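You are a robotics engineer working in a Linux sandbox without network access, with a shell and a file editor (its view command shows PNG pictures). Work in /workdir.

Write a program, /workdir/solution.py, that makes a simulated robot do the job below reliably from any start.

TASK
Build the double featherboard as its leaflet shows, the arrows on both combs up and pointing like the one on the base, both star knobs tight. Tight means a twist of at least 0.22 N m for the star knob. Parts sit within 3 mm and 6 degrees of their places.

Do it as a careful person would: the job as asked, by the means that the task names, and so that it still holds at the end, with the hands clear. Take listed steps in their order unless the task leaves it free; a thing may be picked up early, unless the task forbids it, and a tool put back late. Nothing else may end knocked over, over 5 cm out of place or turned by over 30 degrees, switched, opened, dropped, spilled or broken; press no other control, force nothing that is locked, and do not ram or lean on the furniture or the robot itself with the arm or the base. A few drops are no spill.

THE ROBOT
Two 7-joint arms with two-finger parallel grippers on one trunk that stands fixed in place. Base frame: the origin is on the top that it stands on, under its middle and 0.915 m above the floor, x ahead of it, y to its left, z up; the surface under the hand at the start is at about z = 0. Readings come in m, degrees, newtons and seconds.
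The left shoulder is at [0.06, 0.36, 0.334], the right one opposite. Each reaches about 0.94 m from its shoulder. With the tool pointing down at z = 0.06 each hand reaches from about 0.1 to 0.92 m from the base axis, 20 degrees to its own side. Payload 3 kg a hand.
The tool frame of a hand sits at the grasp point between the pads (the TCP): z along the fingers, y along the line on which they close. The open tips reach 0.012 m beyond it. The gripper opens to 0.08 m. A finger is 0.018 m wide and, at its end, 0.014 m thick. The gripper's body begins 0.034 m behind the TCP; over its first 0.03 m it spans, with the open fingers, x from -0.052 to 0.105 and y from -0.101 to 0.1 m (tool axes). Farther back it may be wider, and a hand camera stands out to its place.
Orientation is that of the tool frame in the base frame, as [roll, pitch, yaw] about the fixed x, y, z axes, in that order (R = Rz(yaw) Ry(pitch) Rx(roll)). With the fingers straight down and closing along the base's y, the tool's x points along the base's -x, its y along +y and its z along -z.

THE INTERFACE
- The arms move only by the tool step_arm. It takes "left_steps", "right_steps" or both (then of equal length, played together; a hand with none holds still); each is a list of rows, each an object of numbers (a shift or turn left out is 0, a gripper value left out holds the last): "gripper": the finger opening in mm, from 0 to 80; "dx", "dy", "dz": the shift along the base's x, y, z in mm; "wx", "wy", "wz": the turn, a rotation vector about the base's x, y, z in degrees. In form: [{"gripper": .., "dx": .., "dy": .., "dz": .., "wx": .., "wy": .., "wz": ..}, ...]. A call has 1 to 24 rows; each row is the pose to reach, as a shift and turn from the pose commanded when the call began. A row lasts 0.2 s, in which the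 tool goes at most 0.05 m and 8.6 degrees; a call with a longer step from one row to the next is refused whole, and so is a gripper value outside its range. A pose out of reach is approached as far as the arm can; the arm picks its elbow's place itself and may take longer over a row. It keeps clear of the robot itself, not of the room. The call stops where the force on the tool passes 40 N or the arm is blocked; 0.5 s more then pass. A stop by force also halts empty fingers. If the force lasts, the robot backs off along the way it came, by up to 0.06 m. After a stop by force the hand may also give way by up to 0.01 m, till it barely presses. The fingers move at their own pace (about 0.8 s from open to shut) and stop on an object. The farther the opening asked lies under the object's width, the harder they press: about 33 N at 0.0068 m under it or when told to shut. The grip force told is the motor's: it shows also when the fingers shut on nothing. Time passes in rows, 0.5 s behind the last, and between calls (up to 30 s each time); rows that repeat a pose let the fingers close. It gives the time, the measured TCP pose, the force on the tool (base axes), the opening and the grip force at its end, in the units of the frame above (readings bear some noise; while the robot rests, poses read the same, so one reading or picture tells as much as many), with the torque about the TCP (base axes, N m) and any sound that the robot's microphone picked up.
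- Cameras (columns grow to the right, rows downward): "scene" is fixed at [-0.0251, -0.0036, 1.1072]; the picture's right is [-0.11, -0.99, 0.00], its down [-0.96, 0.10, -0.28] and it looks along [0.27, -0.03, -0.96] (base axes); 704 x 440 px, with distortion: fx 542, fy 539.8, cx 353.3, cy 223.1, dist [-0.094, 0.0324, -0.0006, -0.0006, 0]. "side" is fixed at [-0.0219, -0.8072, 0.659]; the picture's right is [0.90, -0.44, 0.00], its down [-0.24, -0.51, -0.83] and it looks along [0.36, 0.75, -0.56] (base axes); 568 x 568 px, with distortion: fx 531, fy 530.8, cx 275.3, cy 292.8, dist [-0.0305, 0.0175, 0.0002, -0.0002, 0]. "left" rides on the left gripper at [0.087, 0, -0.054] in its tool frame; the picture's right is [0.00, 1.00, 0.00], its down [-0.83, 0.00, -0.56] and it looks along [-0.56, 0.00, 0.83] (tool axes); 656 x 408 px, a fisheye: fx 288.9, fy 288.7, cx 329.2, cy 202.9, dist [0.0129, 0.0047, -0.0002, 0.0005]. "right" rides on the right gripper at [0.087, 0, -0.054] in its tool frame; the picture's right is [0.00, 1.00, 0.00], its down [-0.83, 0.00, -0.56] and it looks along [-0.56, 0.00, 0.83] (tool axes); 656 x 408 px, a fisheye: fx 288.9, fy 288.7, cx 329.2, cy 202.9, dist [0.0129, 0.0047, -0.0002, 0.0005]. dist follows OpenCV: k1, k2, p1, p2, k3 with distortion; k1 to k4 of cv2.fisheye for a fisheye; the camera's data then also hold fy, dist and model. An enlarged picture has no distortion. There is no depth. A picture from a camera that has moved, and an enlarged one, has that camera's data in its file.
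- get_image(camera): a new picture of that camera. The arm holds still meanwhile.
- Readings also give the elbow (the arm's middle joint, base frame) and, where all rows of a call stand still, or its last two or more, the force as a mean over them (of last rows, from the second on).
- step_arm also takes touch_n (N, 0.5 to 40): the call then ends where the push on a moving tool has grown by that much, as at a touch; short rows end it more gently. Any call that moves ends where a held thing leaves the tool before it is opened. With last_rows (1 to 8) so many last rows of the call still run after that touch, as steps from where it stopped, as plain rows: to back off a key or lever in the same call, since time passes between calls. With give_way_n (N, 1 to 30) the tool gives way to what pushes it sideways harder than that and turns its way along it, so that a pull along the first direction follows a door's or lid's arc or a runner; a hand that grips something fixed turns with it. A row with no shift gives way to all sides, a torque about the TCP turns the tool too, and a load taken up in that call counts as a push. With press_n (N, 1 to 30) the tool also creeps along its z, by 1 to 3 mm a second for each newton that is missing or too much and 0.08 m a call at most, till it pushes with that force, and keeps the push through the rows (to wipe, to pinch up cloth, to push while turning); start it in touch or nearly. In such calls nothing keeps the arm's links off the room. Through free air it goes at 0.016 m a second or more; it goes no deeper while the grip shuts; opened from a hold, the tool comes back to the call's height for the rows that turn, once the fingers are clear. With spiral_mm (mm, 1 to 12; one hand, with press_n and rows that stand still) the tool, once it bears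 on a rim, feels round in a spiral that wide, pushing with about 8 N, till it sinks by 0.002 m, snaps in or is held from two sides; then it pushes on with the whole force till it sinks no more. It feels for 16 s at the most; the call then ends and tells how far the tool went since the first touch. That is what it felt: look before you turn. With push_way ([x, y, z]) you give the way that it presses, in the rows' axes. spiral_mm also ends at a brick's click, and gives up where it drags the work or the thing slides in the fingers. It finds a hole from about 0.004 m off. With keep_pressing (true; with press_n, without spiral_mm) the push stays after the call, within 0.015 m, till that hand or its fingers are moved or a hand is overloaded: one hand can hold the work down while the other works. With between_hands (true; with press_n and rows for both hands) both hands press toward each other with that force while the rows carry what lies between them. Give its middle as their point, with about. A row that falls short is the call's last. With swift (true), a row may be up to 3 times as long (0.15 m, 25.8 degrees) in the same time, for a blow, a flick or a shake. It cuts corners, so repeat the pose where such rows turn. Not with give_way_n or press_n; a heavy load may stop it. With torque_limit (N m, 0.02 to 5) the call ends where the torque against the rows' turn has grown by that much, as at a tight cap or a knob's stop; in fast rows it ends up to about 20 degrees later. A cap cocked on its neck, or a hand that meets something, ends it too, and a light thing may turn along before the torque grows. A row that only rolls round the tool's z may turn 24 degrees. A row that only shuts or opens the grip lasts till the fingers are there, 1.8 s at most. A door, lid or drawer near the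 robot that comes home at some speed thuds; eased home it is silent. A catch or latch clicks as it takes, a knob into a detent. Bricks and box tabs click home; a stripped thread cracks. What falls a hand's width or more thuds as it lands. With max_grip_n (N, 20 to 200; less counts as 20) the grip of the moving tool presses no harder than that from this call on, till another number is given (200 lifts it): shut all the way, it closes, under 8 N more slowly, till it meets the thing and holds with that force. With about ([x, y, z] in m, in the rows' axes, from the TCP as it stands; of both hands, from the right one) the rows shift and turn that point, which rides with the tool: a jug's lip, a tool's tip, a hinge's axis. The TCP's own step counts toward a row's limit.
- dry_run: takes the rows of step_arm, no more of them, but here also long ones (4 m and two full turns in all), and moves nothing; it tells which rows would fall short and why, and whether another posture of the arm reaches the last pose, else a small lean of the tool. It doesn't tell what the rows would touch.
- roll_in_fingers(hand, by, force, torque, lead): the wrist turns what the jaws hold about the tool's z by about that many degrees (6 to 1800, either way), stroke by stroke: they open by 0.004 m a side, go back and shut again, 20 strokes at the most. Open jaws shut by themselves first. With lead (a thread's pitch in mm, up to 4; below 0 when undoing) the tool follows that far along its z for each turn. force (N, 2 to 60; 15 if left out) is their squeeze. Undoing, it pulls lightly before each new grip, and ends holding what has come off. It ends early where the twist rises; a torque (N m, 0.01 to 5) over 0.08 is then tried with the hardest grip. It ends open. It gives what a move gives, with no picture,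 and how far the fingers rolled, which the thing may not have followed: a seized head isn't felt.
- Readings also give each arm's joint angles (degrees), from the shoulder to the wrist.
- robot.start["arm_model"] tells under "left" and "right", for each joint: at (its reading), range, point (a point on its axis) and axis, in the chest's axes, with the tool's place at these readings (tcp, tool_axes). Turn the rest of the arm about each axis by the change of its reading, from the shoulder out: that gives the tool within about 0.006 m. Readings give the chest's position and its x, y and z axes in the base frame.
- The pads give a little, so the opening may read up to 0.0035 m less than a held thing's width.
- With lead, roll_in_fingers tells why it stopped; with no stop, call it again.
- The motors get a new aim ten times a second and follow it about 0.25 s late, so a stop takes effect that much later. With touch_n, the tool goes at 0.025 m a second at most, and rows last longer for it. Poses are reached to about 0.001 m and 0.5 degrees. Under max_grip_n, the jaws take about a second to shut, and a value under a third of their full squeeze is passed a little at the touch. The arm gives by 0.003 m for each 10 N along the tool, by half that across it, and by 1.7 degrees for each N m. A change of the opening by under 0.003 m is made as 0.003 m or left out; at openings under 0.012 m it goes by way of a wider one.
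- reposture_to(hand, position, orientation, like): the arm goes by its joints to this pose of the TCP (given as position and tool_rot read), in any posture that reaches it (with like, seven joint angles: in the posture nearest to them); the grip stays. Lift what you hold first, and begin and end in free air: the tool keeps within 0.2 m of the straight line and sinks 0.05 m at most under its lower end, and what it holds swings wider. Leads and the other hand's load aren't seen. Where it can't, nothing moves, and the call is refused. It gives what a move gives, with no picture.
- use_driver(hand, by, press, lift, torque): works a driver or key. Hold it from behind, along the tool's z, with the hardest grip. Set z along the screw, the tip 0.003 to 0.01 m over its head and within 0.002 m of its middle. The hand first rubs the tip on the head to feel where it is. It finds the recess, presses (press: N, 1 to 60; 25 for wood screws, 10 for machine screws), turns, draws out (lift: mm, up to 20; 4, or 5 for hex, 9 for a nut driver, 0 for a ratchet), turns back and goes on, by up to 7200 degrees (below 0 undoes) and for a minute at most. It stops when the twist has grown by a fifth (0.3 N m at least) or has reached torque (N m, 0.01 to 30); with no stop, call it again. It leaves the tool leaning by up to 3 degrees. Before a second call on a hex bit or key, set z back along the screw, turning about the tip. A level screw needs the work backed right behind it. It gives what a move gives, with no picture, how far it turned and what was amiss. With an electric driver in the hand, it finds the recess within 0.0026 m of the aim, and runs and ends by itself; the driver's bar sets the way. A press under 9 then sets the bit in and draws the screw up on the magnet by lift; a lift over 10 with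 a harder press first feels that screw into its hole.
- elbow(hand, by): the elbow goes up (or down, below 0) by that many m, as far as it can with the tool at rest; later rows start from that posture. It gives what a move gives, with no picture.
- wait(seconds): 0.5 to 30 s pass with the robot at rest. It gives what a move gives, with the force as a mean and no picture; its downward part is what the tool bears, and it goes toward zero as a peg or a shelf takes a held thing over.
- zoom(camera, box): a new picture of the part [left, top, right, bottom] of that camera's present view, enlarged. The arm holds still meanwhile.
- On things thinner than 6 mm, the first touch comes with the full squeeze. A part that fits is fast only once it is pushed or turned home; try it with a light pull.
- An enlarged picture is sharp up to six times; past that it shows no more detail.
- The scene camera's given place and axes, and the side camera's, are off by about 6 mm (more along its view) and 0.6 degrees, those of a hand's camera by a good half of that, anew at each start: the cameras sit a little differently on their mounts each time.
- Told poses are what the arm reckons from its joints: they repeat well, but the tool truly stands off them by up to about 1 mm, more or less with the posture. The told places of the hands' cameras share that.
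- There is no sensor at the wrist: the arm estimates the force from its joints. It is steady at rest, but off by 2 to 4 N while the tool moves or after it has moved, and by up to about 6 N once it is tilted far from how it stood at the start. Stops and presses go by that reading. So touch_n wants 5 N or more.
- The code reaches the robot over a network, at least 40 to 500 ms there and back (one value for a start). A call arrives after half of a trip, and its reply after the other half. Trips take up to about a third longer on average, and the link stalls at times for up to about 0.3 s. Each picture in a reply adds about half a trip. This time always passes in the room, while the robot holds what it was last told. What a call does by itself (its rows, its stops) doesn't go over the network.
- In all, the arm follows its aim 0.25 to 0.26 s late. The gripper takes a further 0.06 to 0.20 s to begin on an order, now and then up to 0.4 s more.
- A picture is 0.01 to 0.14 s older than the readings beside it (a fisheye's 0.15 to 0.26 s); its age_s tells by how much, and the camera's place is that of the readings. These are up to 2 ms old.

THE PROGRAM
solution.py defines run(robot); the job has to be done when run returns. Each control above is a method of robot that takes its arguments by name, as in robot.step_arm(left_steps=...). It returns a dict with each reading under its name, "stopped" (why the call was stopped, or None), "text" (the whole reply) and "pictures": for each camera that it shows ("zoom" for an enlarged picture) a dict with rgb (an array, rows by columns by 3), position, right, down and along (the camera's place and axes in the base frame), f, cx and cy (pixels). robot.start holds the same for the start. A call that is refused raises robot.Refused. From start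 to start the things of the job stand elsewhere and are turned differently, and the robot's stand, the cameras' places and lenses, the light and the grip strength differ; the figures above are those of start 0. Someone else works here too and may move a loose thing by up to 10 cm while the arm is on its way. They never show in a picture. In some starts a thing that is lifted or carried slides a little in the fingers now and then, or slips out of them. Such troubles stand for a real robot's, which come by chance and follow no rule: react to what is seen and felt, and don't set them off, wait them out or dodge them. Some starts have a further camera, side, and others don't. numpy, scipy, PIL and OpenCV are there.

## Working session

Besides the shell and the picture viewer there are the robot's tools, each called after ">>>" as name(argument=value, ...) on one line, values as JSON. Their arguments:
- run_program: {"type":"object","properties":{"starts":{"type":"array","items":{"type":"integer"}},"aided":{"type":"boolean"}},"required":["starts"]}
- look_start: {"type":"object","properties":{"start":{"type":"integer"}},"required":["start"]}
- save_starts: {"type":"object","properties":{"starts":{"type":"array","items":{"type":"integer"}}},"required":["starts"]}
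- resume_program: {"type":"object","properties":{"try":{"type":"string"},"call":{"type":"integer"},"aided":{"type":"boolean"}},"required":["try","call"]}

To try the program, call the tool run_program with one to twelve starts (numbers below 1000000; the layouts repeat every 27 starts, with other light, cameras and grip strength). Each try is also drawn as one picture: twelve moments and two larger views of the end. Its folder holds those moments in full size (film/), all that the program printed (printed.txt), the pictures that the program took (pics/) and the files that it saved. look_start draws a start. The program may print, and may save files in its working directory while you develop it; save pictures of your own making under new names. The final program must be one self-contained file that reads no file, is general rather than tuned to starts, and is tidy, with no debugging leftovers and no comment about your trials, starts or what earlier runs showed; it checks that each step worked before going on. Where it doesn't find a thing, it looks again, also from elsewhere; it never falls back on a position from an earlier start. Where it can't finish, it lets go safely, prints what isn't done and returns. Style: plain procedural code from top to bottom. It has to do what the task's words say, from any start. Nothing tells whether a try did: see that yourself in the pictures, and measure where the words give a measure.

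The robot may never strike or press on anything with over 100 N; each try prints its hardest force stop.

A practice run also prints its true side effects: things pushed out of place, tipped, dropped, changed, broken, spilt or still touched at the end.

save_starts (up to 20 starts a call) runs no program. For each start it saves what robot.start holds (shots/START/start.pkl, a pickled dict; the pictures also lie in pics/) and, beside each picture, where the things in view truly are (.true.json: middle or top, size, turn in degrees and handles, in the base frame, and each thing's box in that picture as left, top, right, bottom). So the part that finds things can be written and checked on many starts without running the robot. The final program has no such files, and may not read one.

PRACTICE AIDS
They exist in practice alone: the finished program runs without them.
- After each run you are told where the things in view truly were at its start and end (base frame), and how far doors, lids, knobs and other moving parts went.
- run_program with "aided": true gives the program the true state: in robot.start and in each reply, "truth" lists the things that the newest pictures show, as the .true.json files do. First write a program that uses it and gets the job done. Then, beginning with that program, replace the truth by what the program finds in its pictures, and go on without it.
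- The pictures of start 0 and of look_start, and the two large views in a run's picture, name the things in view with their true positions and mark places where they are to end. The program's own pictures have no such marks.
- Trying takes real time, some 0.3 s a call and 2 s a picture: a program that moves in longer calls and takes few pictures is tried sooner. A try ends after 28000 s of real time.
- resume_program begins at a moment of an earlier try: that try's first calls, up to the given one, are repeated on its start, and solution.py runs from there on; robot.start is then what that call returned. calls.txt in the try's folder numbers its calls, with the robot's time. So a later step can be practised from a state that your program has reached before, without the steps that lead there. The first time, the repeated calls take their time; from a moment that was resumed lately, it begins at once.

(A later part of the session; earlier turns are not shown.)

```bash
cd /workdir; cat src/h_plan.py src/i_hand.py
```

```text
# ---------------------------------------------------------------- planning
# A grip says how a hand holds a part: its kind, its pose T in the tool frame, and the width between the fingers.

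TOP_COMB = PLATE + COMB + SPACER

# The places on the base, in the leaflet's order. The upper comb leans its weight a little back onto the spacers.
PLACES = [Record(name=name, kind=name.split()[-1], spot=np.array(spot)) for name, spot in (
    ("lower comb", (0, 0, PLATE)),
    ("first spacer", (0, STUD_Y, PLATE + COMB)), ("second spacer", (0, -STUD_Y, PLATE + COMB)),
    ("upper comb", (-0.0012, 0, TOP_COMB)),
    ("first washer", (0, STUD_Y, TOP_COMB + COMB)), ("second washer", (0, -STUD_Y, TOP_COMB + COMB)),
    ("first knob", (0, -STUD_Y, TOP_COMB + COMB + WASHER)), ("second knob", (0, STUD_Y, TOP_COMB + COMB + WASHER)))]

THREAD_START = STUD_TOP - 0.005
HOVER = 0.08
LEANS = (0, 10, -10, 22, -22, 35, -35, -48)
RESTS = {"comb": (0, 180), "spacer": (0, 90), "washer": (0,), "knob": (0, 90, 180)}


def across(first, step):
    return [turn(UP, a)[:, 0] for a in range(first, 180, step)]


# Where the fingers may close on a part: point, direction, width, how far the TCP may stand back from the point, a cost.
PINCHES = {
    "comb": [((0.0145, y, 0.007), (1, 0, 0), 0.056, (0.009, 0.0115), 1000 * abs(y)) for y in (0, -0.03, 0.03)]
    + [((x, 0, 0.007), UP, COMB, (0.002, 0.007), 60) for x in (0, 0.028)],
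    "spacer": [((0, 0, 0.01), way, 0.022, (0.007, 0.0095), 0) for way in across(0, 15)]
    + [((0, 0, 0.01), UP, SPACER, (0.005, 0.008), 60)],
    "washer": [((0, 0, 0.001), way, 0.024, (0.007, 0.0135), 0) for way in across(0, 15)],
    "knob": [((0, 0, 0.018), way, 0.0355, (0.003, 0.0085), 0) for way in across(30, 60)]
    + [((0, 0, 0.018), way, 0.039, (0.003, 0.0085), 40) for way in across(0, 60)]
    + [((0, 0, 0.002), way, 0.0192, (0.003, 0.006), 40) for way in across(0, 30)]}


def base_pose():
    if not lying("base"):
        raise Trouble("the base is not where it was")
    return lying("base")[0].T


def backed(T, distance):
    return T @ pose([0, 0, -distance])


def right_way_up(kind, T, up=UP):
    """A ring has no top and no front: of its equal poses, the one with z most nearly up and y across that."""
    if kind not in ("spacer", "washer"):
        return T
    z = T[:3, 2] * (1 if T[:3, 2] @ up >= 0 else -1)
    y = unit(np.cross(z, [1, 0, 0]) if angle(z, up) < 8 else np.cross(up, z))
    axes = np.c_[np.cross(y, z), y, z]
    return pose(middle_of(kind, T) - axes @ SHAPES[kind].middle, axes)


def grips_on(kind, T, blocks):
    """The grips that an open hand can take on a part at T, the best first; each has its cost and its opening."""
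    grips, points = [], apply(T, SHAPES[kind].edges[::2, :3])
    blocks = [one for one in blocks if distance_to_blocks(T[None, :3, 3], [one])[0] < 0.25]
    for point, way, width, backs, cost in PINCHES[kind]:
        way, shut = T[:3, :3] @ way, hand_balls(width + 0.004)
        for y, lean in itertools.product((way, -way) if abs(way[2]) < 0.35 else (), LEANS):
            z = unit(y * y[2] - UP)
            axes = np.c_[np.cross(y, z), y, z] @ turn([0, 1, 0], -lean)
            ways = list(itertools.product(range(len(backs)), (0, -0.004, 0.004)))
            poses = [pose(apply(T, point) + axes @ [aside, 0, -backs[k]], axes) for k, aside in ways]
            options = []
            for spare in (0.018, 0.008):
                balls = hand_balls(min(width + spare, WIDEST))
                options += [(cost + 2 * abs(lean) + 60 * k + 8000 * abs(aside) + 5000 * (0.018 - spare) + 20000 * max(0, 0.005 - room),
                             at, width + spare, backs[k], balls)
                            for (k, aside), at, room in zip(ways, poses, tool_clearance(poses, balls, blocks)) if room > 0.0012]
            for price, at, wide, back, balls in sorted(options, key=lambda option: option[0])[:4]:
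                if (ball_gaps(points, apply(at, shut[:, :3]), shut[:, 3]).min() > 0
                        and (tool_clearance([backed(at, d) for d in (0.02, 0.05, HOVER)], balls, blocks) > (0.002, 0.004, 0.012)).all()):
                    grips.append(Record(kind=kind, T=inverse(at) @ T, width=width, opening=wide, cost=price, feels=back > FINGERTIP))
                    break
    return sorted(grips, key=lambda grip: grip.cost)


FREE_GRIPS = {kind: grips_on(kind, pose(UP), []) for kind in ("comb", "knob")}


def tool_for(grip, place, yaw):
    """The tool's pose that has a part at its place, or a knob at the start of its thread. A comb leaves no choice of yaw."""
    T = base_pose() @ pose(np.r_[place.spot[:2], THREAD_START] if grip.kind == "knob" else place.spot)
    if grip.kind != "comb":
        T = pose(T[:3, 3], turn(UP, yaw + 90 - heading(grip.T[1, :3])))
    return T @ inverse(grip.T)


def viewpoint_for(grip, place, seat):
    """The tool's pose from which the camera sees both the part in the hand and the studs."""
    height = STUD_TOP + 0.022 - (THREAD_START if grip.kind == "knob" else place.spot[2])
    return shifted(seat, base_pose()[:3, :3] @ [0.09 * (grip.kind == "comb"), 0, height])


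def plan_fitting(hand, grip, place, near):
    """How a hand with that grip best brings the part to its place, or None."""
    lean = angle(grip.T[:3, 2], -UP)
    if lean > (9 if grip.kind == "knob" else 36):
        return None
    blocks, balls, plans = obstacles(), hand_balls(min(grip.width + 0.012, WIDEST)), []
    for yaw in (0,) if grip.kind == "comb" else (0, 30, -30, 60, -60, 90, -90, 135, -135, 180):
        if plans and abs(yaw) > abs(plans[0].yaw) + 30:
            break
        seat = tool_for(grip, place, yaw)
        viewpoint = viewpoint_for(grip, place, seat)
        drops = np.array([0] if grip.kind == "knob" else [0, 0.002, 0.004, 0.006])
        room = tool_clearance([shifted(seat, drop * UP) for drop in drops], balls, blocks)
        if grip.kind == "knob":
            room = room.clip(max=tool_clearance([tool_for(grip, place, a) for a in range(0, 360, 20)], balls, blocks).min())
        prices = np.where(room > 0.0008, 12000 * drops + 15000 * np.maximum(0, 0.004 - room), np.inf)
        if np.isfinite(prices.min()) and tool_clearance([viewpoint], balls, blocks)[0] > 0.015:
            found = best_posture(hand, [viewpoint, seat], blocks, near)
            if found:
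                plans.append(Record(cost=found[0] + prices.min() + 0.7 * abs(yaw) + lean, posture=found[1],
                                    yaw=yaw, drop=drops[prices.argmin()]))
    return min(plans, key=lambda plan: plan.cost, default=None)


def plan_meeting(giver, grip, theirs, near):
    """The postures in which two hands best meet, pointing at each other, with a part between them. Or None."""
    taker, blocks, plans = other(giver), obstacles(), []
    for y, spin in itertools.product((0, -0.14, 0.14), range(5, 360, 90)):
        middle = np.array([now.board[0, 3] + 0.06, y, 0.23])
        at = pose(middle, turn([1, 0, 0], -90 * MIRROR[giver]) @ turn(UP, spin))
        at_theirs = at @ grip.T @ inverse(theirs.T)
        if min(tool_clearance([T], cover_with(held), blocks)[0] for T, held in ((at, grip), (at_theirs, theirs))) < 0.025:
            continue
        giving = best_posture(giver, [at, backed(at, HOVER)], blocks, near)
        taking = giving and best_posture(taker, [backed(at_theirs, HOVER), at_theirs], blocks, joints(taker))
        if taking:
            over_base = max(0, 0.15 - abs(y - base_pose()[1, 3]))
            plans.append(Record(cost=giving[0] + taking[0] + 500 * over_base, giving=giving[1], taking=taking[1], grip=theirs))
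    return min(plans, key=lambda plan: plan.cost, default=None)


def plan_handover(giver, grip, place, near):
    """How a part that is held from below best goes over to the other hand, so that this one can fit it. Or None."""
    if angle(grip.T[:3, 2], UP) > 36 or grip.kind not in FREE_GRIPS:
        return None
    mine, options = hand_balls(min(grip.width + 0.018, WIDEST)), []
    for theirs in FREE_GRIPS[grip.kind]:
        if options and theirs.cost > options[0][1].cost + 25:
            break
        balls = hand_balls(min(theirs.opening, WIDEST))
        centres = np.array([apply(backed(grip.T @ inverse(theirs.T), d), balls[:, :3]) for d in (0, 0.02)])
        if (ball_gaps(centres, mine[:, :3], mine[:, 3]) - balls[:, 3]).min() > 0.004:
            fitting = plan_fitting(other(giver), theirs, place, joints(other(giver)))
            if fitting:
                options.append((fitting.cost + theirs.cost, theirs))
    for cost, theirs in sorted(options, key=lambda option: option[0]):
        meeting = plan_meeting(giver, grip, theirs, near)
        if meeting:
            meeting.cost += cost
            return meeting
    return None


def free_spots(kind, start):
    """Spots on the kit board with room for a part: well away from other things, and not far from start."""
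    grid = np.array(list(itertools.product(np.linspace(-0.1, 0.1, 9), np.linspace(-0.32, 0.32, 25), [BOARD_TOP])))
    spots = apply(now.board, grid)
    room = distance_to_blocks(spots + 0.004 * UP, obstacles()[2:]) - (0.04 if kind == "comb" else 0.02)
    from_base = np.linalg.norm((spots - base_pose()[:3, 3])[:, :2], axis=1)
    cost = (np.linalg.norm((spots - start)[:, :2], axis=1) + 8 * np.maximum(0, 0.05 - room)
            + 3 * np.maximum(0, 0.2 - from_base) + 2 * np.abs(grid[:, 0] + 0.01))
    chosen = []
    for k in np.argsort(cost):
        if room[k] > 0.005 and from_base[k] > 0.14 and all(np.linalg.norm(spots[k] - spot) > 0.055 for spot in chosen):
            chosen.append(spots[k])
    return chosen[:8]


def plan_setting_down(hand, grip, rest, near, slack=15):
    """How a hand best puts a part on the kit board, tilted by about that angle of rest. Or None."""
    blocks, balls = obstacles(), hand_balls(min(grip.width + 0.012, WIDEST))
    tilts = {lean: angle((tool_axes(0, lean) @ grip.T[:3, :3])[:, 2], UP) for lean in (0, *range(-48, 36, 4), 35)}
    misses = {lean: abs((min(tilt, 180 - tilt) if grip.kind in ("spacer", "washer") else tilt) - rest) for lean, tilt in tilts.items()}
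    leans = sorted((lean for lean in misses if misses[lean] <= slack), key=lambda lean: misses[lean] + 0.2 * abs(lean))
    spots = free_spots(grip.kind, tool_at(hand, near)[:3, 3]) if leans else []
    for lean, spot in itertools.product(leans[:1] + leans[2::2], spots):
        plans = []
        for yaw in range(-135, 181, 45):
            T = lay(grip.kind, tool_axes(yaw, lean) @ grip.T[:3, :3], spot)
            poses = [shifted(T @ inverse(grip.T), drop * UP) for drop in (0, 0.003, 0.006)]
            poses = [at for at, room in zip(poses, tool_clearance(poses, balls, blocks)) if room > 0.0008]
            if poses and distance_to_blocks(apply(T, SHAPES[grip.kind].edges[::4, :3]), blocks[2:]).min() > 0.008:
                found = best_posture(hand, [shifted(poses[0], HOVER * UP), poses[0]], blocks, near)
                if found:
                    # A part on its side is easiest to stand up when its top points at the arm.
                    askew = (rest == 90) * angle(T[:3, 2], (SHOULDER[hand] - spot) * [1, 1, 0])
                    plans.append(Record(cost=found[0] + 6 * misses[lean] + 3 * askew, posture=found[1], at=poses[0], T=T))
        if plans:
            return min(plans, key=lambda plan: plan.cost)
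    return None


def plan_picking(thing, place):
    """The best hand, grip and posture for a part: to fit it at once, by way of the other hand, or to put it down better."""
    T, blocks = right_way_up(thing.kind, thing.T), obstacles(but=thing)
    grips = grips_on(thing.kind, T, blocks)
    sequels = [(plan_fitting, place), (plan_handover, place)] if thing.kind == place.kind else []
    starts = {}
    for plan_sequel, aim in sequels + [(plan_setting_down, rest) for rest in RESTS[thing.kind]]:
        plans = []
        for number, grip in enumerate(grips):
            if plans and grip.cost > plans[0].grip.cost + 35:
                break
            at = T @ inverse(grip.T)
            for hand in HANDS:
                if (number, hand) not in starts:
                    starts[number, hand] = best_posture(hand, [backed(at, HOVER), at, shifted(at, HOVER * UP)], blocks, joints(hand))
                start = starts[number, hand]
                if start and all(grip.cost + start[0] < plan.first_cost + 50 for plan in plans):
                    sequel = plan_sequel(hand, grip, aim, start[1])
                    if sequel:
                        plans.append(Record(first_cost=grip.cost + start[0], cost=grip.cost + start[0] + sequel.cost,
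                                            hand=hand, grip=grip, posture=start[1], at=at, sequel=plan_sequel))
        if plans:
            return min(plans, key=lambda plan: plan.cost)
    raise Trouble(f"no hand can take the {thing.kind} at {T[:3, 3].round(3)}")


# ---------------------------------------------------------------- handling parts

def look_closely(hand, thing):
    """Measures a part anew from the hand that hovers over it. Tells whether it is there."""
    kind, others = thing.kind, known(but=thing)
    middle = middle_of(kind, thing.T)
    view = view_of(hand, middle, SHAPES[kind].radius + 0.03)
    if kind == "comb":
        merit, T = fit_large(view, kind, thing.T, others)
    else:
        merit, T = identify(view, kind, view_pixels(view, middle), 0.018, others, WAYS[kind][0] + [thing.T[:3, :3]], False)
    middle, flip = middle_of(kind, T), np.diag([1, 1, 1] if T[2, 2] > 0 else [1, -1, -1])
    if abs(T[2, 2]) > 0.99:
        flat = [lay(kind, upright(T[:3, :3] @ flip) @ flip, np.r_[middle[:2], z]) for z in levels(middle, SHAPES[kind].radius * 0.8, others)]
        flat = min(flat, key=lambda level: abs(middle_of(kind, level)[2] - middle[2]))
        if abs(middle_of(kind, flat)[2] - middle[2]) < 0.004:
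            T = refine([view], kind, flat, [8, 8, 0.1, 0.1, 0.1, 10], searches=(8, 5, 3, 2, 2), others=others)
    dbg('hover', hand, kind, f'{merit:.2f}', 'then', f'{support(view, kind, T, others):.2f}', 'colour', has_its_colour(view, kind, T), 'at', middle_of(kind, T), 'moved', 1000 * (middle_of(kind, T) - middle_of(kind, thing.T)), 'tilt', round(angle(T[:3, 2], UP))); draw(view, [(kind, T, others)], 'hover')  #DBG
    thing.T = T
    return merit > FAIR[kind]


def look_at_held(hand):
    """Measures how the part sits in the fingers now, for it may have slid."""
    grip, at = now.held[hand], tool(hand)
    kind, expected = grip.kind, at @ grip.T
    view = view_of(hand, middle_of(kind, expected), SHAPES[kind].radius + 0.015)

    def fitted(guess):
        T = refine([view], kind, guess, [2, 0.5, 2, 1, 6, 2], at[:3, :3], searches=(12, 8, 5, 3, 2, 2))
        return support(view, kind, T), T

    merit, T = fitted(expected)
    first = merit  #DBG
    if merit < 0.55:
        sight = view.T[:3, 2]
        guesses = [shifted(at @ pose(axes=turn([0, 1, 0], a)) @ grip.T, depth * sight)
                   for a in (0, 8, -8, 18, -18, 30, -30, 45, -45) for depth in (0, -0.004, 0.004, -0.008, 0.008)]
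        matches = sorted((slide_match(view, kind, guess, 0.012, normal=sight) for guess in guesses), key=lambda match: -match[0])
        merit, T = max([(merit + 0.08, T)] + [fitted(guess) for _, guess in matches[:5]], key=lambda fit: fit[0])
    dbg('held', hand, kind, f'{first:.2f} {merit:.2f}', 'shift', 1000 * (middle_of(kind, T) - middle_of(kind, expected)) @ at[:3, :3], 'turn', Rotation.from_matrix(T[:3, :3] @ expected[:3, :3].T).as_rotvec(degrees=True) @ at[:3, :3]); draw(view, [(kind, T, ())], 'held')  #DBG
    if merit > 0.3:
        grip.T = right_way_up(kind, inverse(at) @ T, -UP)


def is_near(hand, T, posture):
    """Whether a short straight move brings the hand to that pose and about to that posture."""
    return (np.linalg.norm(tool(hand)[:3, 3] - T[:3, 3]) < 0.03 and turn_between(tool(hand), T) < 32
            and joint_distance(joints(hand), posture) < 40)


def feel_toward(hand, T):
    """Moves gently to T. Tells whether the hand got there without meeting anything."""
    for _ in range(2):
        if not slide(hand, T, stride=0.003, rest=1, touch_n=8):
            return True
    return np.linalg.norm(tool(hand)[:3, 3] - T[:3, 3]) < 0.003


def lower(hand, by, touch, stride=0.0015):
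    """Lowers the hand by that much, or till it touches. Tells whether it touched."""
    return by > 0 and bool(slide(hand, shifted(tool(hand), -by * UP), stride=stride, rest=1, touch_n=touch))


def rise(hand, height):
    if tool(hand)[2, 3] < height:
        glide(hand, shifted(tool(hand), (height - tool(hand)[2, 3]) * UP), stride=0.015)


def grasp(hand, grip, at):
    """From the pose that hovers over it, goes to a part and shuts the fingers on it."""
    set_grip(hand, grip.opening)
    glide(hand, backed(at, HOVER))
    glide(hand, backed(at, 0.025))
    arrived = feel_toward(hand, at)
    if arrived:
        lower(hand, 0.012 * grip.feels, touch=6, stride=0.001)
        set_grip(hand, 0)
    dbg('grasp', hand, grip.kind, arrived, 'opening', opening(hand), 'off', 1000 * (inverse(tool(hand)) @ at)[:3, 3])  #DBG
    if not arrived or not -0.0045 < opening(hand) - grip.width < 0.0045:
        set_grip(hand, grip.opening)
        glide(hand, backed(at, HOVER))
        raise Trouble(f"the {hand} hand got no proper hold of a {grip.kind}")
    now.held[hand] = Record(kind=grip.kind, width=opening(hand), T=shifted(grip.T, (inverse(tool(hand)) @ at)[:3, 3] * [1, 0, 1]))


def release(hand, spare=0.012):
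    grip, now.held[hand] = now.held[hand], None
    set_grip(hand, grip.width + spare)


def pick_up(thing, place):
    """Takes a part from the bench and lifts it. Returns the hand."""
    now.spot = middle_of(thing.kind, thing.T)
    try:
        plan = plan_picking(thing, place)
        for _ in range(3):
            dbg('plan', plan.hand, thing.kind, plan.sequel.__name__, 'lean', round(angle(plan.at[:3, 2], -UP)), 'yaw', round(heading(plan.at[:3, 1]) - 90), 'cost', round(plan.grip.cost), round(plan.cost))  #DBG
            travel(plan.hand, plan.posture)
            if not look_closely(plan.hand, thing):
                raise Trouble(f"the {thing.kind} is not where it was")
            plan = plan_picking(thing, place)
            if is_near(plan.hand, backed(plan.at, HOVER), plan.posture):
                break
        else:
            travel(plan.hand, plan.posture)
        grasp(plan.hand, plan.grip, plan.at)
    except Trouble:
        now.misses.append(now.spot)
        raise
    finally:
        forget(thing)
    rise(plan.hand, plan.at[2, 3] + HOVER)
    return plan.hand


def hand_over(giver, place, plan):
    """Passes the part to the other hand. Returns that hand."""
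    taker, grip = other(giver), now.held[giver]
    travel(giver, plan.giving)
    set_grip(taker, plan.grip.opening)
    follow_way(taker, plan.taking)
    look_at_held(giver)
    at = tool(giver) @ grip.T @ inverse(plan.grip.T)
    if not is_near(taker, backed(at, HOVER), plan.taking):
        follow_way(taker, (best_posture(taker, [backed(at, HOVER), at], obstacles(), joints(taker)) or (0, plan.taking))[1])
    grasp(taker, plan.grip, at)
    release(giver, 0.018)
    glide(giver, backed(tool(giver), HOVER))
    return taker


def put_down(hand):
    """Puts the part in a hand on a free spot of the kit board, upright if that can be done."""
    grip = now.held[hand]
    look_at_held(hand)
    ways = [(rest, 18) for rest in RESTS[grip.kind]] + [(0, 180)]
    plan = next(filter(None, (plan_setting_down(hand, grip, rest, joints(hand), slack) for rest, slack in ways)), None)
    if plan is None:
        raise Trouble(f"there is no spot for the {grip.kind} in the {hand} hand")
    dbg('put down', hand, grip.kind, 'tilt', round(angle(plan.T[:3, 2], UP)), 'at', middle_of(grip.kind, plan.T), 'lean', round(angle(plan.at[:3, 2], -UP)))  #DBG
    travel(hand, plan.posture)
    glide(hand, shifted(plan.at, 0.02 * UP))
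    lower(hand, 0.024, touch=6)
    T = tool(hand) @ grip.T
    release(hand)
    add_thing(grip.kind, T, 1.0)
    glide(hand, backed(tool(hand), 0.03))
    rise(hand, plan.at[2, 3] + HOVER)
```

```bash
cd /workdir; cat src/j_fit.py src/k_run.py
```

```text
# ---------------------------------------------------------------- fitting parts on the base

PITCH = 0.00125
TIGHT = 0.42


def locate_base(hand):
    """Measures anew where the base stands. Tells whether the hand's camera shows it about where it was."""
    B, base = base_pose(), lying("base")[0]
    view = view_of(hand, apply(B, [-0.02, 0, 0.035]), 0.11)
    others = known(but=base) + [Record(kind=grip.kind, T=tool(holder) @ grip.T) for holder, grip in now.held.items() if grip]
    merit, T = fit_large(view, "base", B, others)
    dbg('base', hand, f'{merit:.2f}', 'at', T[:3, 3], 'moved', 1000 * (T[:3, 3] - B[:3, 3]), 'yaw', round(heading(T[:3, 0]), 1)); draw(view, [('base', T, others)], 'base')  #DBG
    if merit > FAIR["base"]:
        base.T = T
    return merit > FAIR["base"]


def inspect(hand, place):
    """Notes the part at a place as fitted if the hand's camera shows it sitting there. Tells whether it does."""
    locate_base(hand)
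    B, kind, before = base_pose(), place.kind, now.fitted.pop(place.name, None)
    others = [thing for thing in known() if np.linalg.norm(thing.T[:3, 3] - apply(B, place.spot)) > 0.012 or thing.kind != kind]
    guesses = [pose(place.spot)]
    if kind == "knob":
        guesses = [pose(place.spot + z * UP, turn(UP, spin)) for z in (0, 0.004, 0.008) for spin in range(0, 60, 12)]
    elif place.spot[2] >= TOP_COMB:
        guesses += [pose([0.011, 0, TOP_COMB], turn([0, 1, 0], droop)) @ pose(place.spot - [0.011, 0, TOP_COMB]) for droop in (6, 12)]
    view = view_of(hand, middle_of(kind, B @ guesses[0]), SHAPES[kind].radius + 0.015)
    slack = {"comb": [5, 2, 1, 1, 4, 4], "knob": [0.7, 0.7, 4, 1, 1, 12]}.get(kind, [1.5, 1.5, 1, 3, 3, 1])
    fits = [refine([view], kind, B @ T, slack, B[:3, :3], searches=(12, 8, 5, 3, 2, 2), others=others) for T in guesses]
    merit, T = max(((support(view, kind, T, others), inverse(B) @ T) for T in fits), key=lambda fit: fit[0])
    off = T[:3, 3] - place.spot
    sits = np.hypot(*off[:2]) < 0.004 and -0.003 < off[2] < (0.011 if kind == "knob" else 0.006)
    if kind == "comb":
        sits &= abs(T[0, 3]) < 0.0025 and abs(heading(T[:3, 0])) < 3.5
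    dbg('inspect', hand, place.name, f'{merit:.2f}', sits, 'off', 1000 * off, 'tilt', round(angle(T[:3, 2], UP), 1), 'yaw', round(heading(T[:3, 0]), 1)); draw(view, [(kind, B @ T, others)], 'inspect')  #DBG
    if merit > FAIR[kind] - 0.1 and sits:
        now.things = [thing for thing in now.things if any(thing is kept for kept in others)]
        now.fitted[place.name] = Record(kind=kind, T=T)
    elif before:
        now.fitted[place.name] = before
    return merit > FAIR[kind] - 0.1 and sits


def held_on_base(hand):
    """The pose of the part in a hand, in the base's frame."""
    return inverse(base_pose()) @ tool(hand) @ now.held[hand].T


def yaw_of(hand):
    return heading(tool(hand)[:3, 1]) - 90


def windup(hand):
    """How far a hand that points down has to roll back to have the best room for half a turn clockwise."""
    return MIRROR[hand] * (joints(hand)[6] - (JOINT_LOW[6] + JOINT_HIGH[6]) / 2) + 90


def thread_on_stud(hand, place, plan):
    """From the viewpoint, brings the part's hole over the stud and lowers it till the stud is in it. Tells whether it is."""
    grip = now.held[hand]
    if grip.kind == "knob":
        roll(hand, windup(hand))
    seat = tool_for(grip, place, yaw_of(hand))
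    at_tip = shifted(seat, (STUD_TOP - (THREAD_START if grip.kind == "knob" else place.spot[2])) * UP)
    glide(hand, shifted(at_tip, 0.022 * UP))
    glide(hand, shifted(at_tip, 0.005 * UP), stride=0.01, rest=2)
    dbg('over the stud', 1000 * (tool(hand)[:3, 3] - at_tip[:3, 3]))  #DBG
    lower(hand, 0.013, touch=7)
    dbg('lowered', 1000 * held_on_base(hand)[:3, 3], now.reply['stopped'])  #DBG
    if held_on_base(hand)[2, 3] > STUD_TOP - 0.003:
        play(hand, [{}] * 3, press_n=8, spiral_mm=4, push_way=[0, 0, -1])
        dbg('SPIRAL', 1000 * held_on_base(hand)[:3, 3], now.reply['text'].split('\n')[-1][-250:])  #DBG
    if held_on_base(hand)[2, 3] > STUD_TOP - 0.003 or grip.kind == "knob":
        return held_on_base(hand)[2, 3] <= STUD_TOP - 0.003
    goal = place.spot[2] + plan.drop
    for _ in range(3):
        if not lower(hand, held_on_base(hand)[2, 3] - goal - 0.005, touch=10, stride=0.004):
            break
    lower(hand, held_on_base(hand)[2, 3] - goal + 0.002, touch=6, stride=0.001)
    dbg('seated', 1000 * held_on_base(hand)[:3, 3], 'goal', goal, now.reply['stopped'])  #DBG
    return held_on_base(hand)[2, 3] < goal + 0.005


def centre_comb(hand, place):
    """Shifts the comb in the hand along its slots till it sits as the leaflet shows."""
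    for _ in range(2):
        locate_base(hand)
        look_at_held(hand)
        B, T = base_pose(), held_on_base(hand)
        off, askew = T[0, 3] - place.spot[0], heading(T[:3, 0])
        dbg('centre', 1000 * T[:3, 3], askew)  #DBG
        if abs(off) < 0.0008 and abs(askew) < 1:
            return
        at = B @ pose(T[:3, 3] - [off, 0, 0], turn(UP, -askew) @ T[:3, :3]) @ inverse(now.held[hand].T)
        glide(hand, shifted(tool(hand), 0.002 * UP))
        slide(hand, shifted(at, 0.002 * UP), stride=0.001, rest=1, touch_n=6)
        lower(hand, 0.003, touch=6, stride=0.001)


def stroke(hand, press, **options):
    """Turns the knob in a hand clockwise by half a turn, following its thread. Tells whether it came to a stop."""
    angles = np.r_[0, 0, np.linspace(0, 180, 23)[1:]]
    rows = [{"wz": -float(a), "dz": -1000 * (press + PITCH * float(a) / 360)} for a in angles]
    return bool(play(hand, rows, torque_limit=0.4, **options))


def fit(hand, place, plan):
    """Puts the part in a hand on its place, lets go and looks at it."""
    grip, now.spot = now.held[hand], base_pose()[:3, 3]
    travel(hand, plan.posture)
    for _ in range(4):
        if not locate_base(hand):
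            raise Trouble("the base is not where it was")
        look_at_held(hand)
        plan = plan_fitting(hand, grip, place, joints(hand))
        if plan is None:
            raise Trouble(f"the {grip.kind} cannot be fitted as it sits in the hand")
        dbg('fitting', hand, 'yaw', plan.yaw, 'drop', plan.drop, 'cost', round(plan.cost))  #DBG
        viewpoint = viewpoint_for(grip, place, tool_for(grip, place, plan.yaw))
        if is_near(hand, viewpoint, plan.posture):
            glide(hand, viewpoint)
            if thread_on_stud(hand, place, plan):
                break
            rise(hand, viewpoint[2, 3])
        travel(hand, plan.posture)
    else:
        raise Trouble(f"the {grip.kind} does not go onto the stud")
    if grip.kind == "comb":
        centre_comb(hand, place)
    if grip.kind == "knob":
        stroke(hand, 0.002, about=(tool(hand)[:3, :3] @ grip.T[:3, 3]).tolist())
    release(hand, 0.016 if grip.kind == "knob" else 0.012)
    rise(hand, viewpoint[2, 3] + 0.015)
    if not inspect(hand, place):
        raise Trouble(f"the {place.name} is not seen to sit in its place")


def wring(hand, idle):
    """Turns a seated knob on in small steps, pressing so that the base stays put. Returns the twist that it bore."""
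    play(hand, [{"dz": -3.0}, {"dz": -6.0}, {"dz": -6.0}])
    twists, turned = [0, 0], 0
    while turned < 24 and np.mean(twists[-3:]) < TIGHT:
        by = 1.5 if twists[-1] > 0.2 else 3.0
        if play(hand, [{"wz": -by / 2}, {"wz": -by}, {"wz": -by}]):
            break
        twists, turned = twists + [min(twist(hand) - idle, TIGHT + 0.15)], turned + by
    dbg('wring', np.array(twists), 'idle', round(idle, 2), 'force', now.reply[hand + '_force'], 'opening', opening(hand))  #DBG
    return np.mean(twists[-3:])


def tighten(place):
    """Screws a knob that sits on its stud down till it is tight."""
    now.spot = base_pose()[:3, 3]
    above = pose(apply(base_pose(), place.spot + 0.065 * UP), tool_axes(0))
    options = [(best_posture(hand, [above, shifted(above, -0.045 * UP)], obstacles(), joints(hand)), hand) for hand in HANDS]
    options = [(found[0], hand, found[1]) for found, hand in options if found]
    if not options:
        raise Trouble(f"no hand reaches the {place.name}")
    _, hand, posture = min(options, key=lambda option: option[0])
    travel(hand, posture)
    set_grip(hand, 0.054)
    if not inspect(hand, place):
        raise Trouble(f"the {place.name} is not seen on its stud")
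    T = base_pose() @ now.fitted[place.name].T
    spot, flats, idle, borne = T[:3, 3] + 0.021 * UP, heading(T[:3, 0]), [], []
    snug = place.name in now.tight
    try:
        for _ in range(26):
            back = windup(hand)
            roll(hand, back + (flats - yaw_of(hand) - back + 30) % 60 - 30)
            start = yaw_of(hand) + (flats - yaw_of(hand) + 30) % 60 - 30
            if not idle:
                glide(hand, pose(spot + 0.02 * UP, tool_axes(start)))
            if not feel_toward(hand, pose(spot, tool_axes(start))):
                raise Trouble(f"the fingers do not get round the {place.name}")
            idle.append(twist(hand))
            set_grip(hand, 0)
            if not 0.032 < opening(hand) < 0.042:
                raise Trouble(f"the fingers got no hold of the {place.name}")
            if snug:
                borne.append(wring(hand, np.mean(idle + [0])))
                snug = borne[-1] > 0.15
            else:
                snug = stroke(hand, 0.005)
            flats = yaw_of(hand)
            dbg('stroke', hand, round(start), round(flats), 'snug', snug, 'z', round(spot[2] - 0.033, 4), 'opening', opening(hand), 'twist', twist(hand), now.reply[hand + '_force'])  #DBG
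            spot = spot - PITCH * ((start - flats + 90) % 360 - 90) / 360 * UP
            set_grip(hand, 0.054)
            if borne and (borne[-1] >= TIGHT or len(borne) >= 4 and snug):
                break
    finally:
        set_grip(hand, 0.054)
        rise(hand, above[2, 3])
    if not borne or borne[-1] < 0.3:
        raise Trouble(f"the {place.name} does not get tight")
    roll(hand, windup(hand) + (-yaw_of(hand) - windup(hand) + 260) % 360 - 260)
    if not inspect(hand, place) or now.fitted[place.name].T[2, 3] > place.spot[2] + 0.003:
        raise Trouble(f"the {place.name} is not seen to bear on its washer")
    now.tight.add(place.name)


# ---------------------------------------------------------------- the job

HALVES = {"left": (-0.025, 0.19, BOARD_TOP), "right": (-0.025, -0.25, BOARD_TOP)}


def begin(robot):
    now.robot, now.reply, now.random = robot, robot.start, np.random.default_rng(0)
    now.held, now.things, now.fitted, now.tight = dict.fromkeys(HANDS), [], {}, set()
    now.board, now.board_colour, now.spot, now.misses = None, {}, None, []
    now.mount = {camera: np.eye(4) for camera in robot.start["pictures"]}
    now.first = {camera: label(picture, camera) for camera, picture in robot.start["pictures"].items()}
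    now.seat = {hand: inverse(tool(hand)) @ camera_pose(now.first[hand]) for hand in HANDS}


def survey():
    """Finds the kit board, then looks over each half of it with the hand of that side."""
    calibrated = {hand: calibrate(hand, now.first[hand]) for hand in HANDS}
    now.board = find_board(now.first.values())
    if now.board is None:
        for hand in HANDS:
            slide(hand, shifted(tool(hand), [0, -0.12 * MIRROR[hand], 0.08]), touch_n=10)
        now.board = find_board([photo(camera) for camera in now.first])
    if now.board is None:
        raise Trouble("the kit board is not to be seen")
    for hand, centre in HALVES.items():
        overlook([hand], apply(now.board, centre), 0.45)
        if not calibrated[hand]:
            calibrate(hand, photo(hand))
        scan(hand, apply(now.board, centre), 0.22)


def search(kind):
    """Looks over the bench, ever more closely and from other sides, till a part of this kind turns up."""
    wide = [(centre, 0.45, 0.22, 0, 0, False) for centre in HALVES.values()]
    outer = [((x, y, 0), 0.4, 0.2, 0, 0, False) for x, y in ((-0.2, 0), (-0.05, -0.5), (0, 0.45))]
    close = [((-0.02, y, BOARD_TOP), 0.33, 0.17, yaw, 15, True) for yaw in (60, -60) for y in (0, -0.28, 0.28)]
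    for centre, distance, reach, yaw, slant, thorough in wide + outer + close:
        if lying(kind):
            return
        if (centre, distance, reach, yaw, slant, thorough) == close[0]:
            now.misses = []
        try:
            target = apply(now.board, centre)
            scan(overlook(HANDS, target, distance, yaw, slant), target, reach, thorough)
        except Trouble as trouble:
            print("Looking on, as", trouble)
    if not lying(kind):
        raise Trouble(f"no {kind} is to be found")


def in_the_way_of(place):
    """The loose parts that lie where a part, or the fingers that bring it, have to go."""
    x, y, z = 1000 * place.spot
    space = mm_block(-42, 71, -80, 80, z + 1, z + 100) if place.kind == "comb" else mm_block(x - 38, x + 38, y - 38, y + 38, z + 1, z + 100)
    to_base = inverse(base_pose())
    return [thing for thing in now.things if thing.kind != "base"
            and distance_to_blocks(apply(to_base @ thing.T, SHAPES[thing.kind].edges[:, :3]), [space]).min() < 0.002]


def bring_part(place):
    """Picks up the part for a place and fits it. One that is in the way, or lies badly, is put down better instead."""
    search("base")
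    if not in_the_way_of(place):
        search(place.kind)
    hand = pick_up((in_the_way_of(place) + lying(place.kind))[0], place)
    for _ in range(2):
        grip = now.held[hand]
        if grip.kind != place.kind or in_the_way_of(place):
            break
        plan = plan_fitting(hand, grip, place, joints(hand))
        if plan:
            return fit(hand, place, plan)
        plan = plan_handover(hand, grip, place, joints(hand))
        if not plan:
            break
        hand = hand_over(hand, place, plan)
    put_down(hand)


def free_hands():
    """Lifts the hands clear of the work and puts down what they hold."""
    for hand in sorted(HANDS, key=lambda hand: now.held[hand] is not None):
        if not now.held[hand] and opening(hand) < 0.03:
            set_grip(hand, 0.03)
        if tool(hand)[2, 2] > -0.5 and not now.held[hand]:
            slide(hand, backed(tool(hand), 0.05), touch_n=10)
        rise(hand, 0.135)
        if now.held[hand]:
            put_down(hand)


def take_stock(place):
    """After some trouble: frees the hands and looks at what lies where it happened."""
    spot = now.spot
    free_hands()
    target = np.r_[spot[:2], BOARD_TOP]
    hand = overlook(HANDS, target, 0.38)
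    scan(hand, target, 0.19)
    if lying("base") and np.linalg.norm(base_pose()[:3, 3] - target) < 0.2:
        inspect(hand, place)


def keep_trying(work, place, is_done, attempts):
    """Works at a place till it is done, taking stock after each trouble."""
    troubled = False
    for _ in range(attempts):
        try:
            if troubled:
                take_stock(place)
                troubled = False
            if not is_done():
                work(place)
        except Trouble as trouble:
            print(f"At the {place.name}: {trouble}")
            troubled = True
        if is_done() and not troubled:
            return
    raise Trouble(f"the {place.name} kept going wrong")


def finish():
    """Leaves both hands empty and clear of the work."""
    for hand in HANDS if now.board is not None else ():
        try:
            free_hands()
            park(hand)
        except Trouble as trouble:
            print("While clearing the hands:", trouble)


def run(robot):
    begin(robot)
    knobs = [place for place in PLACES if place.kind == "knob"]
    try:
        survey()
        for place in PLACES:
            keep_trying(bring_part, place, lambda: place.name in now.fitted, 16)
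            if place in knobs:
                keep_trying(tighten, place, lambda: place.name in now.tight, 4)
        tighten(knobs[0])
    except Trouble as trouble:
        print("Stopping:", trouble)
    finish()
    undone = [f"the {place.name} is not fitted" for place in PLACES if place.name not in now.fitted]
    undone += [f"the {place.name} is not tight" for place in knobs if place.name not in now.tight]
    print("Not done: " + ", ".join(undone) if undone else "The featherboard is built and both knobs are tight.")
```

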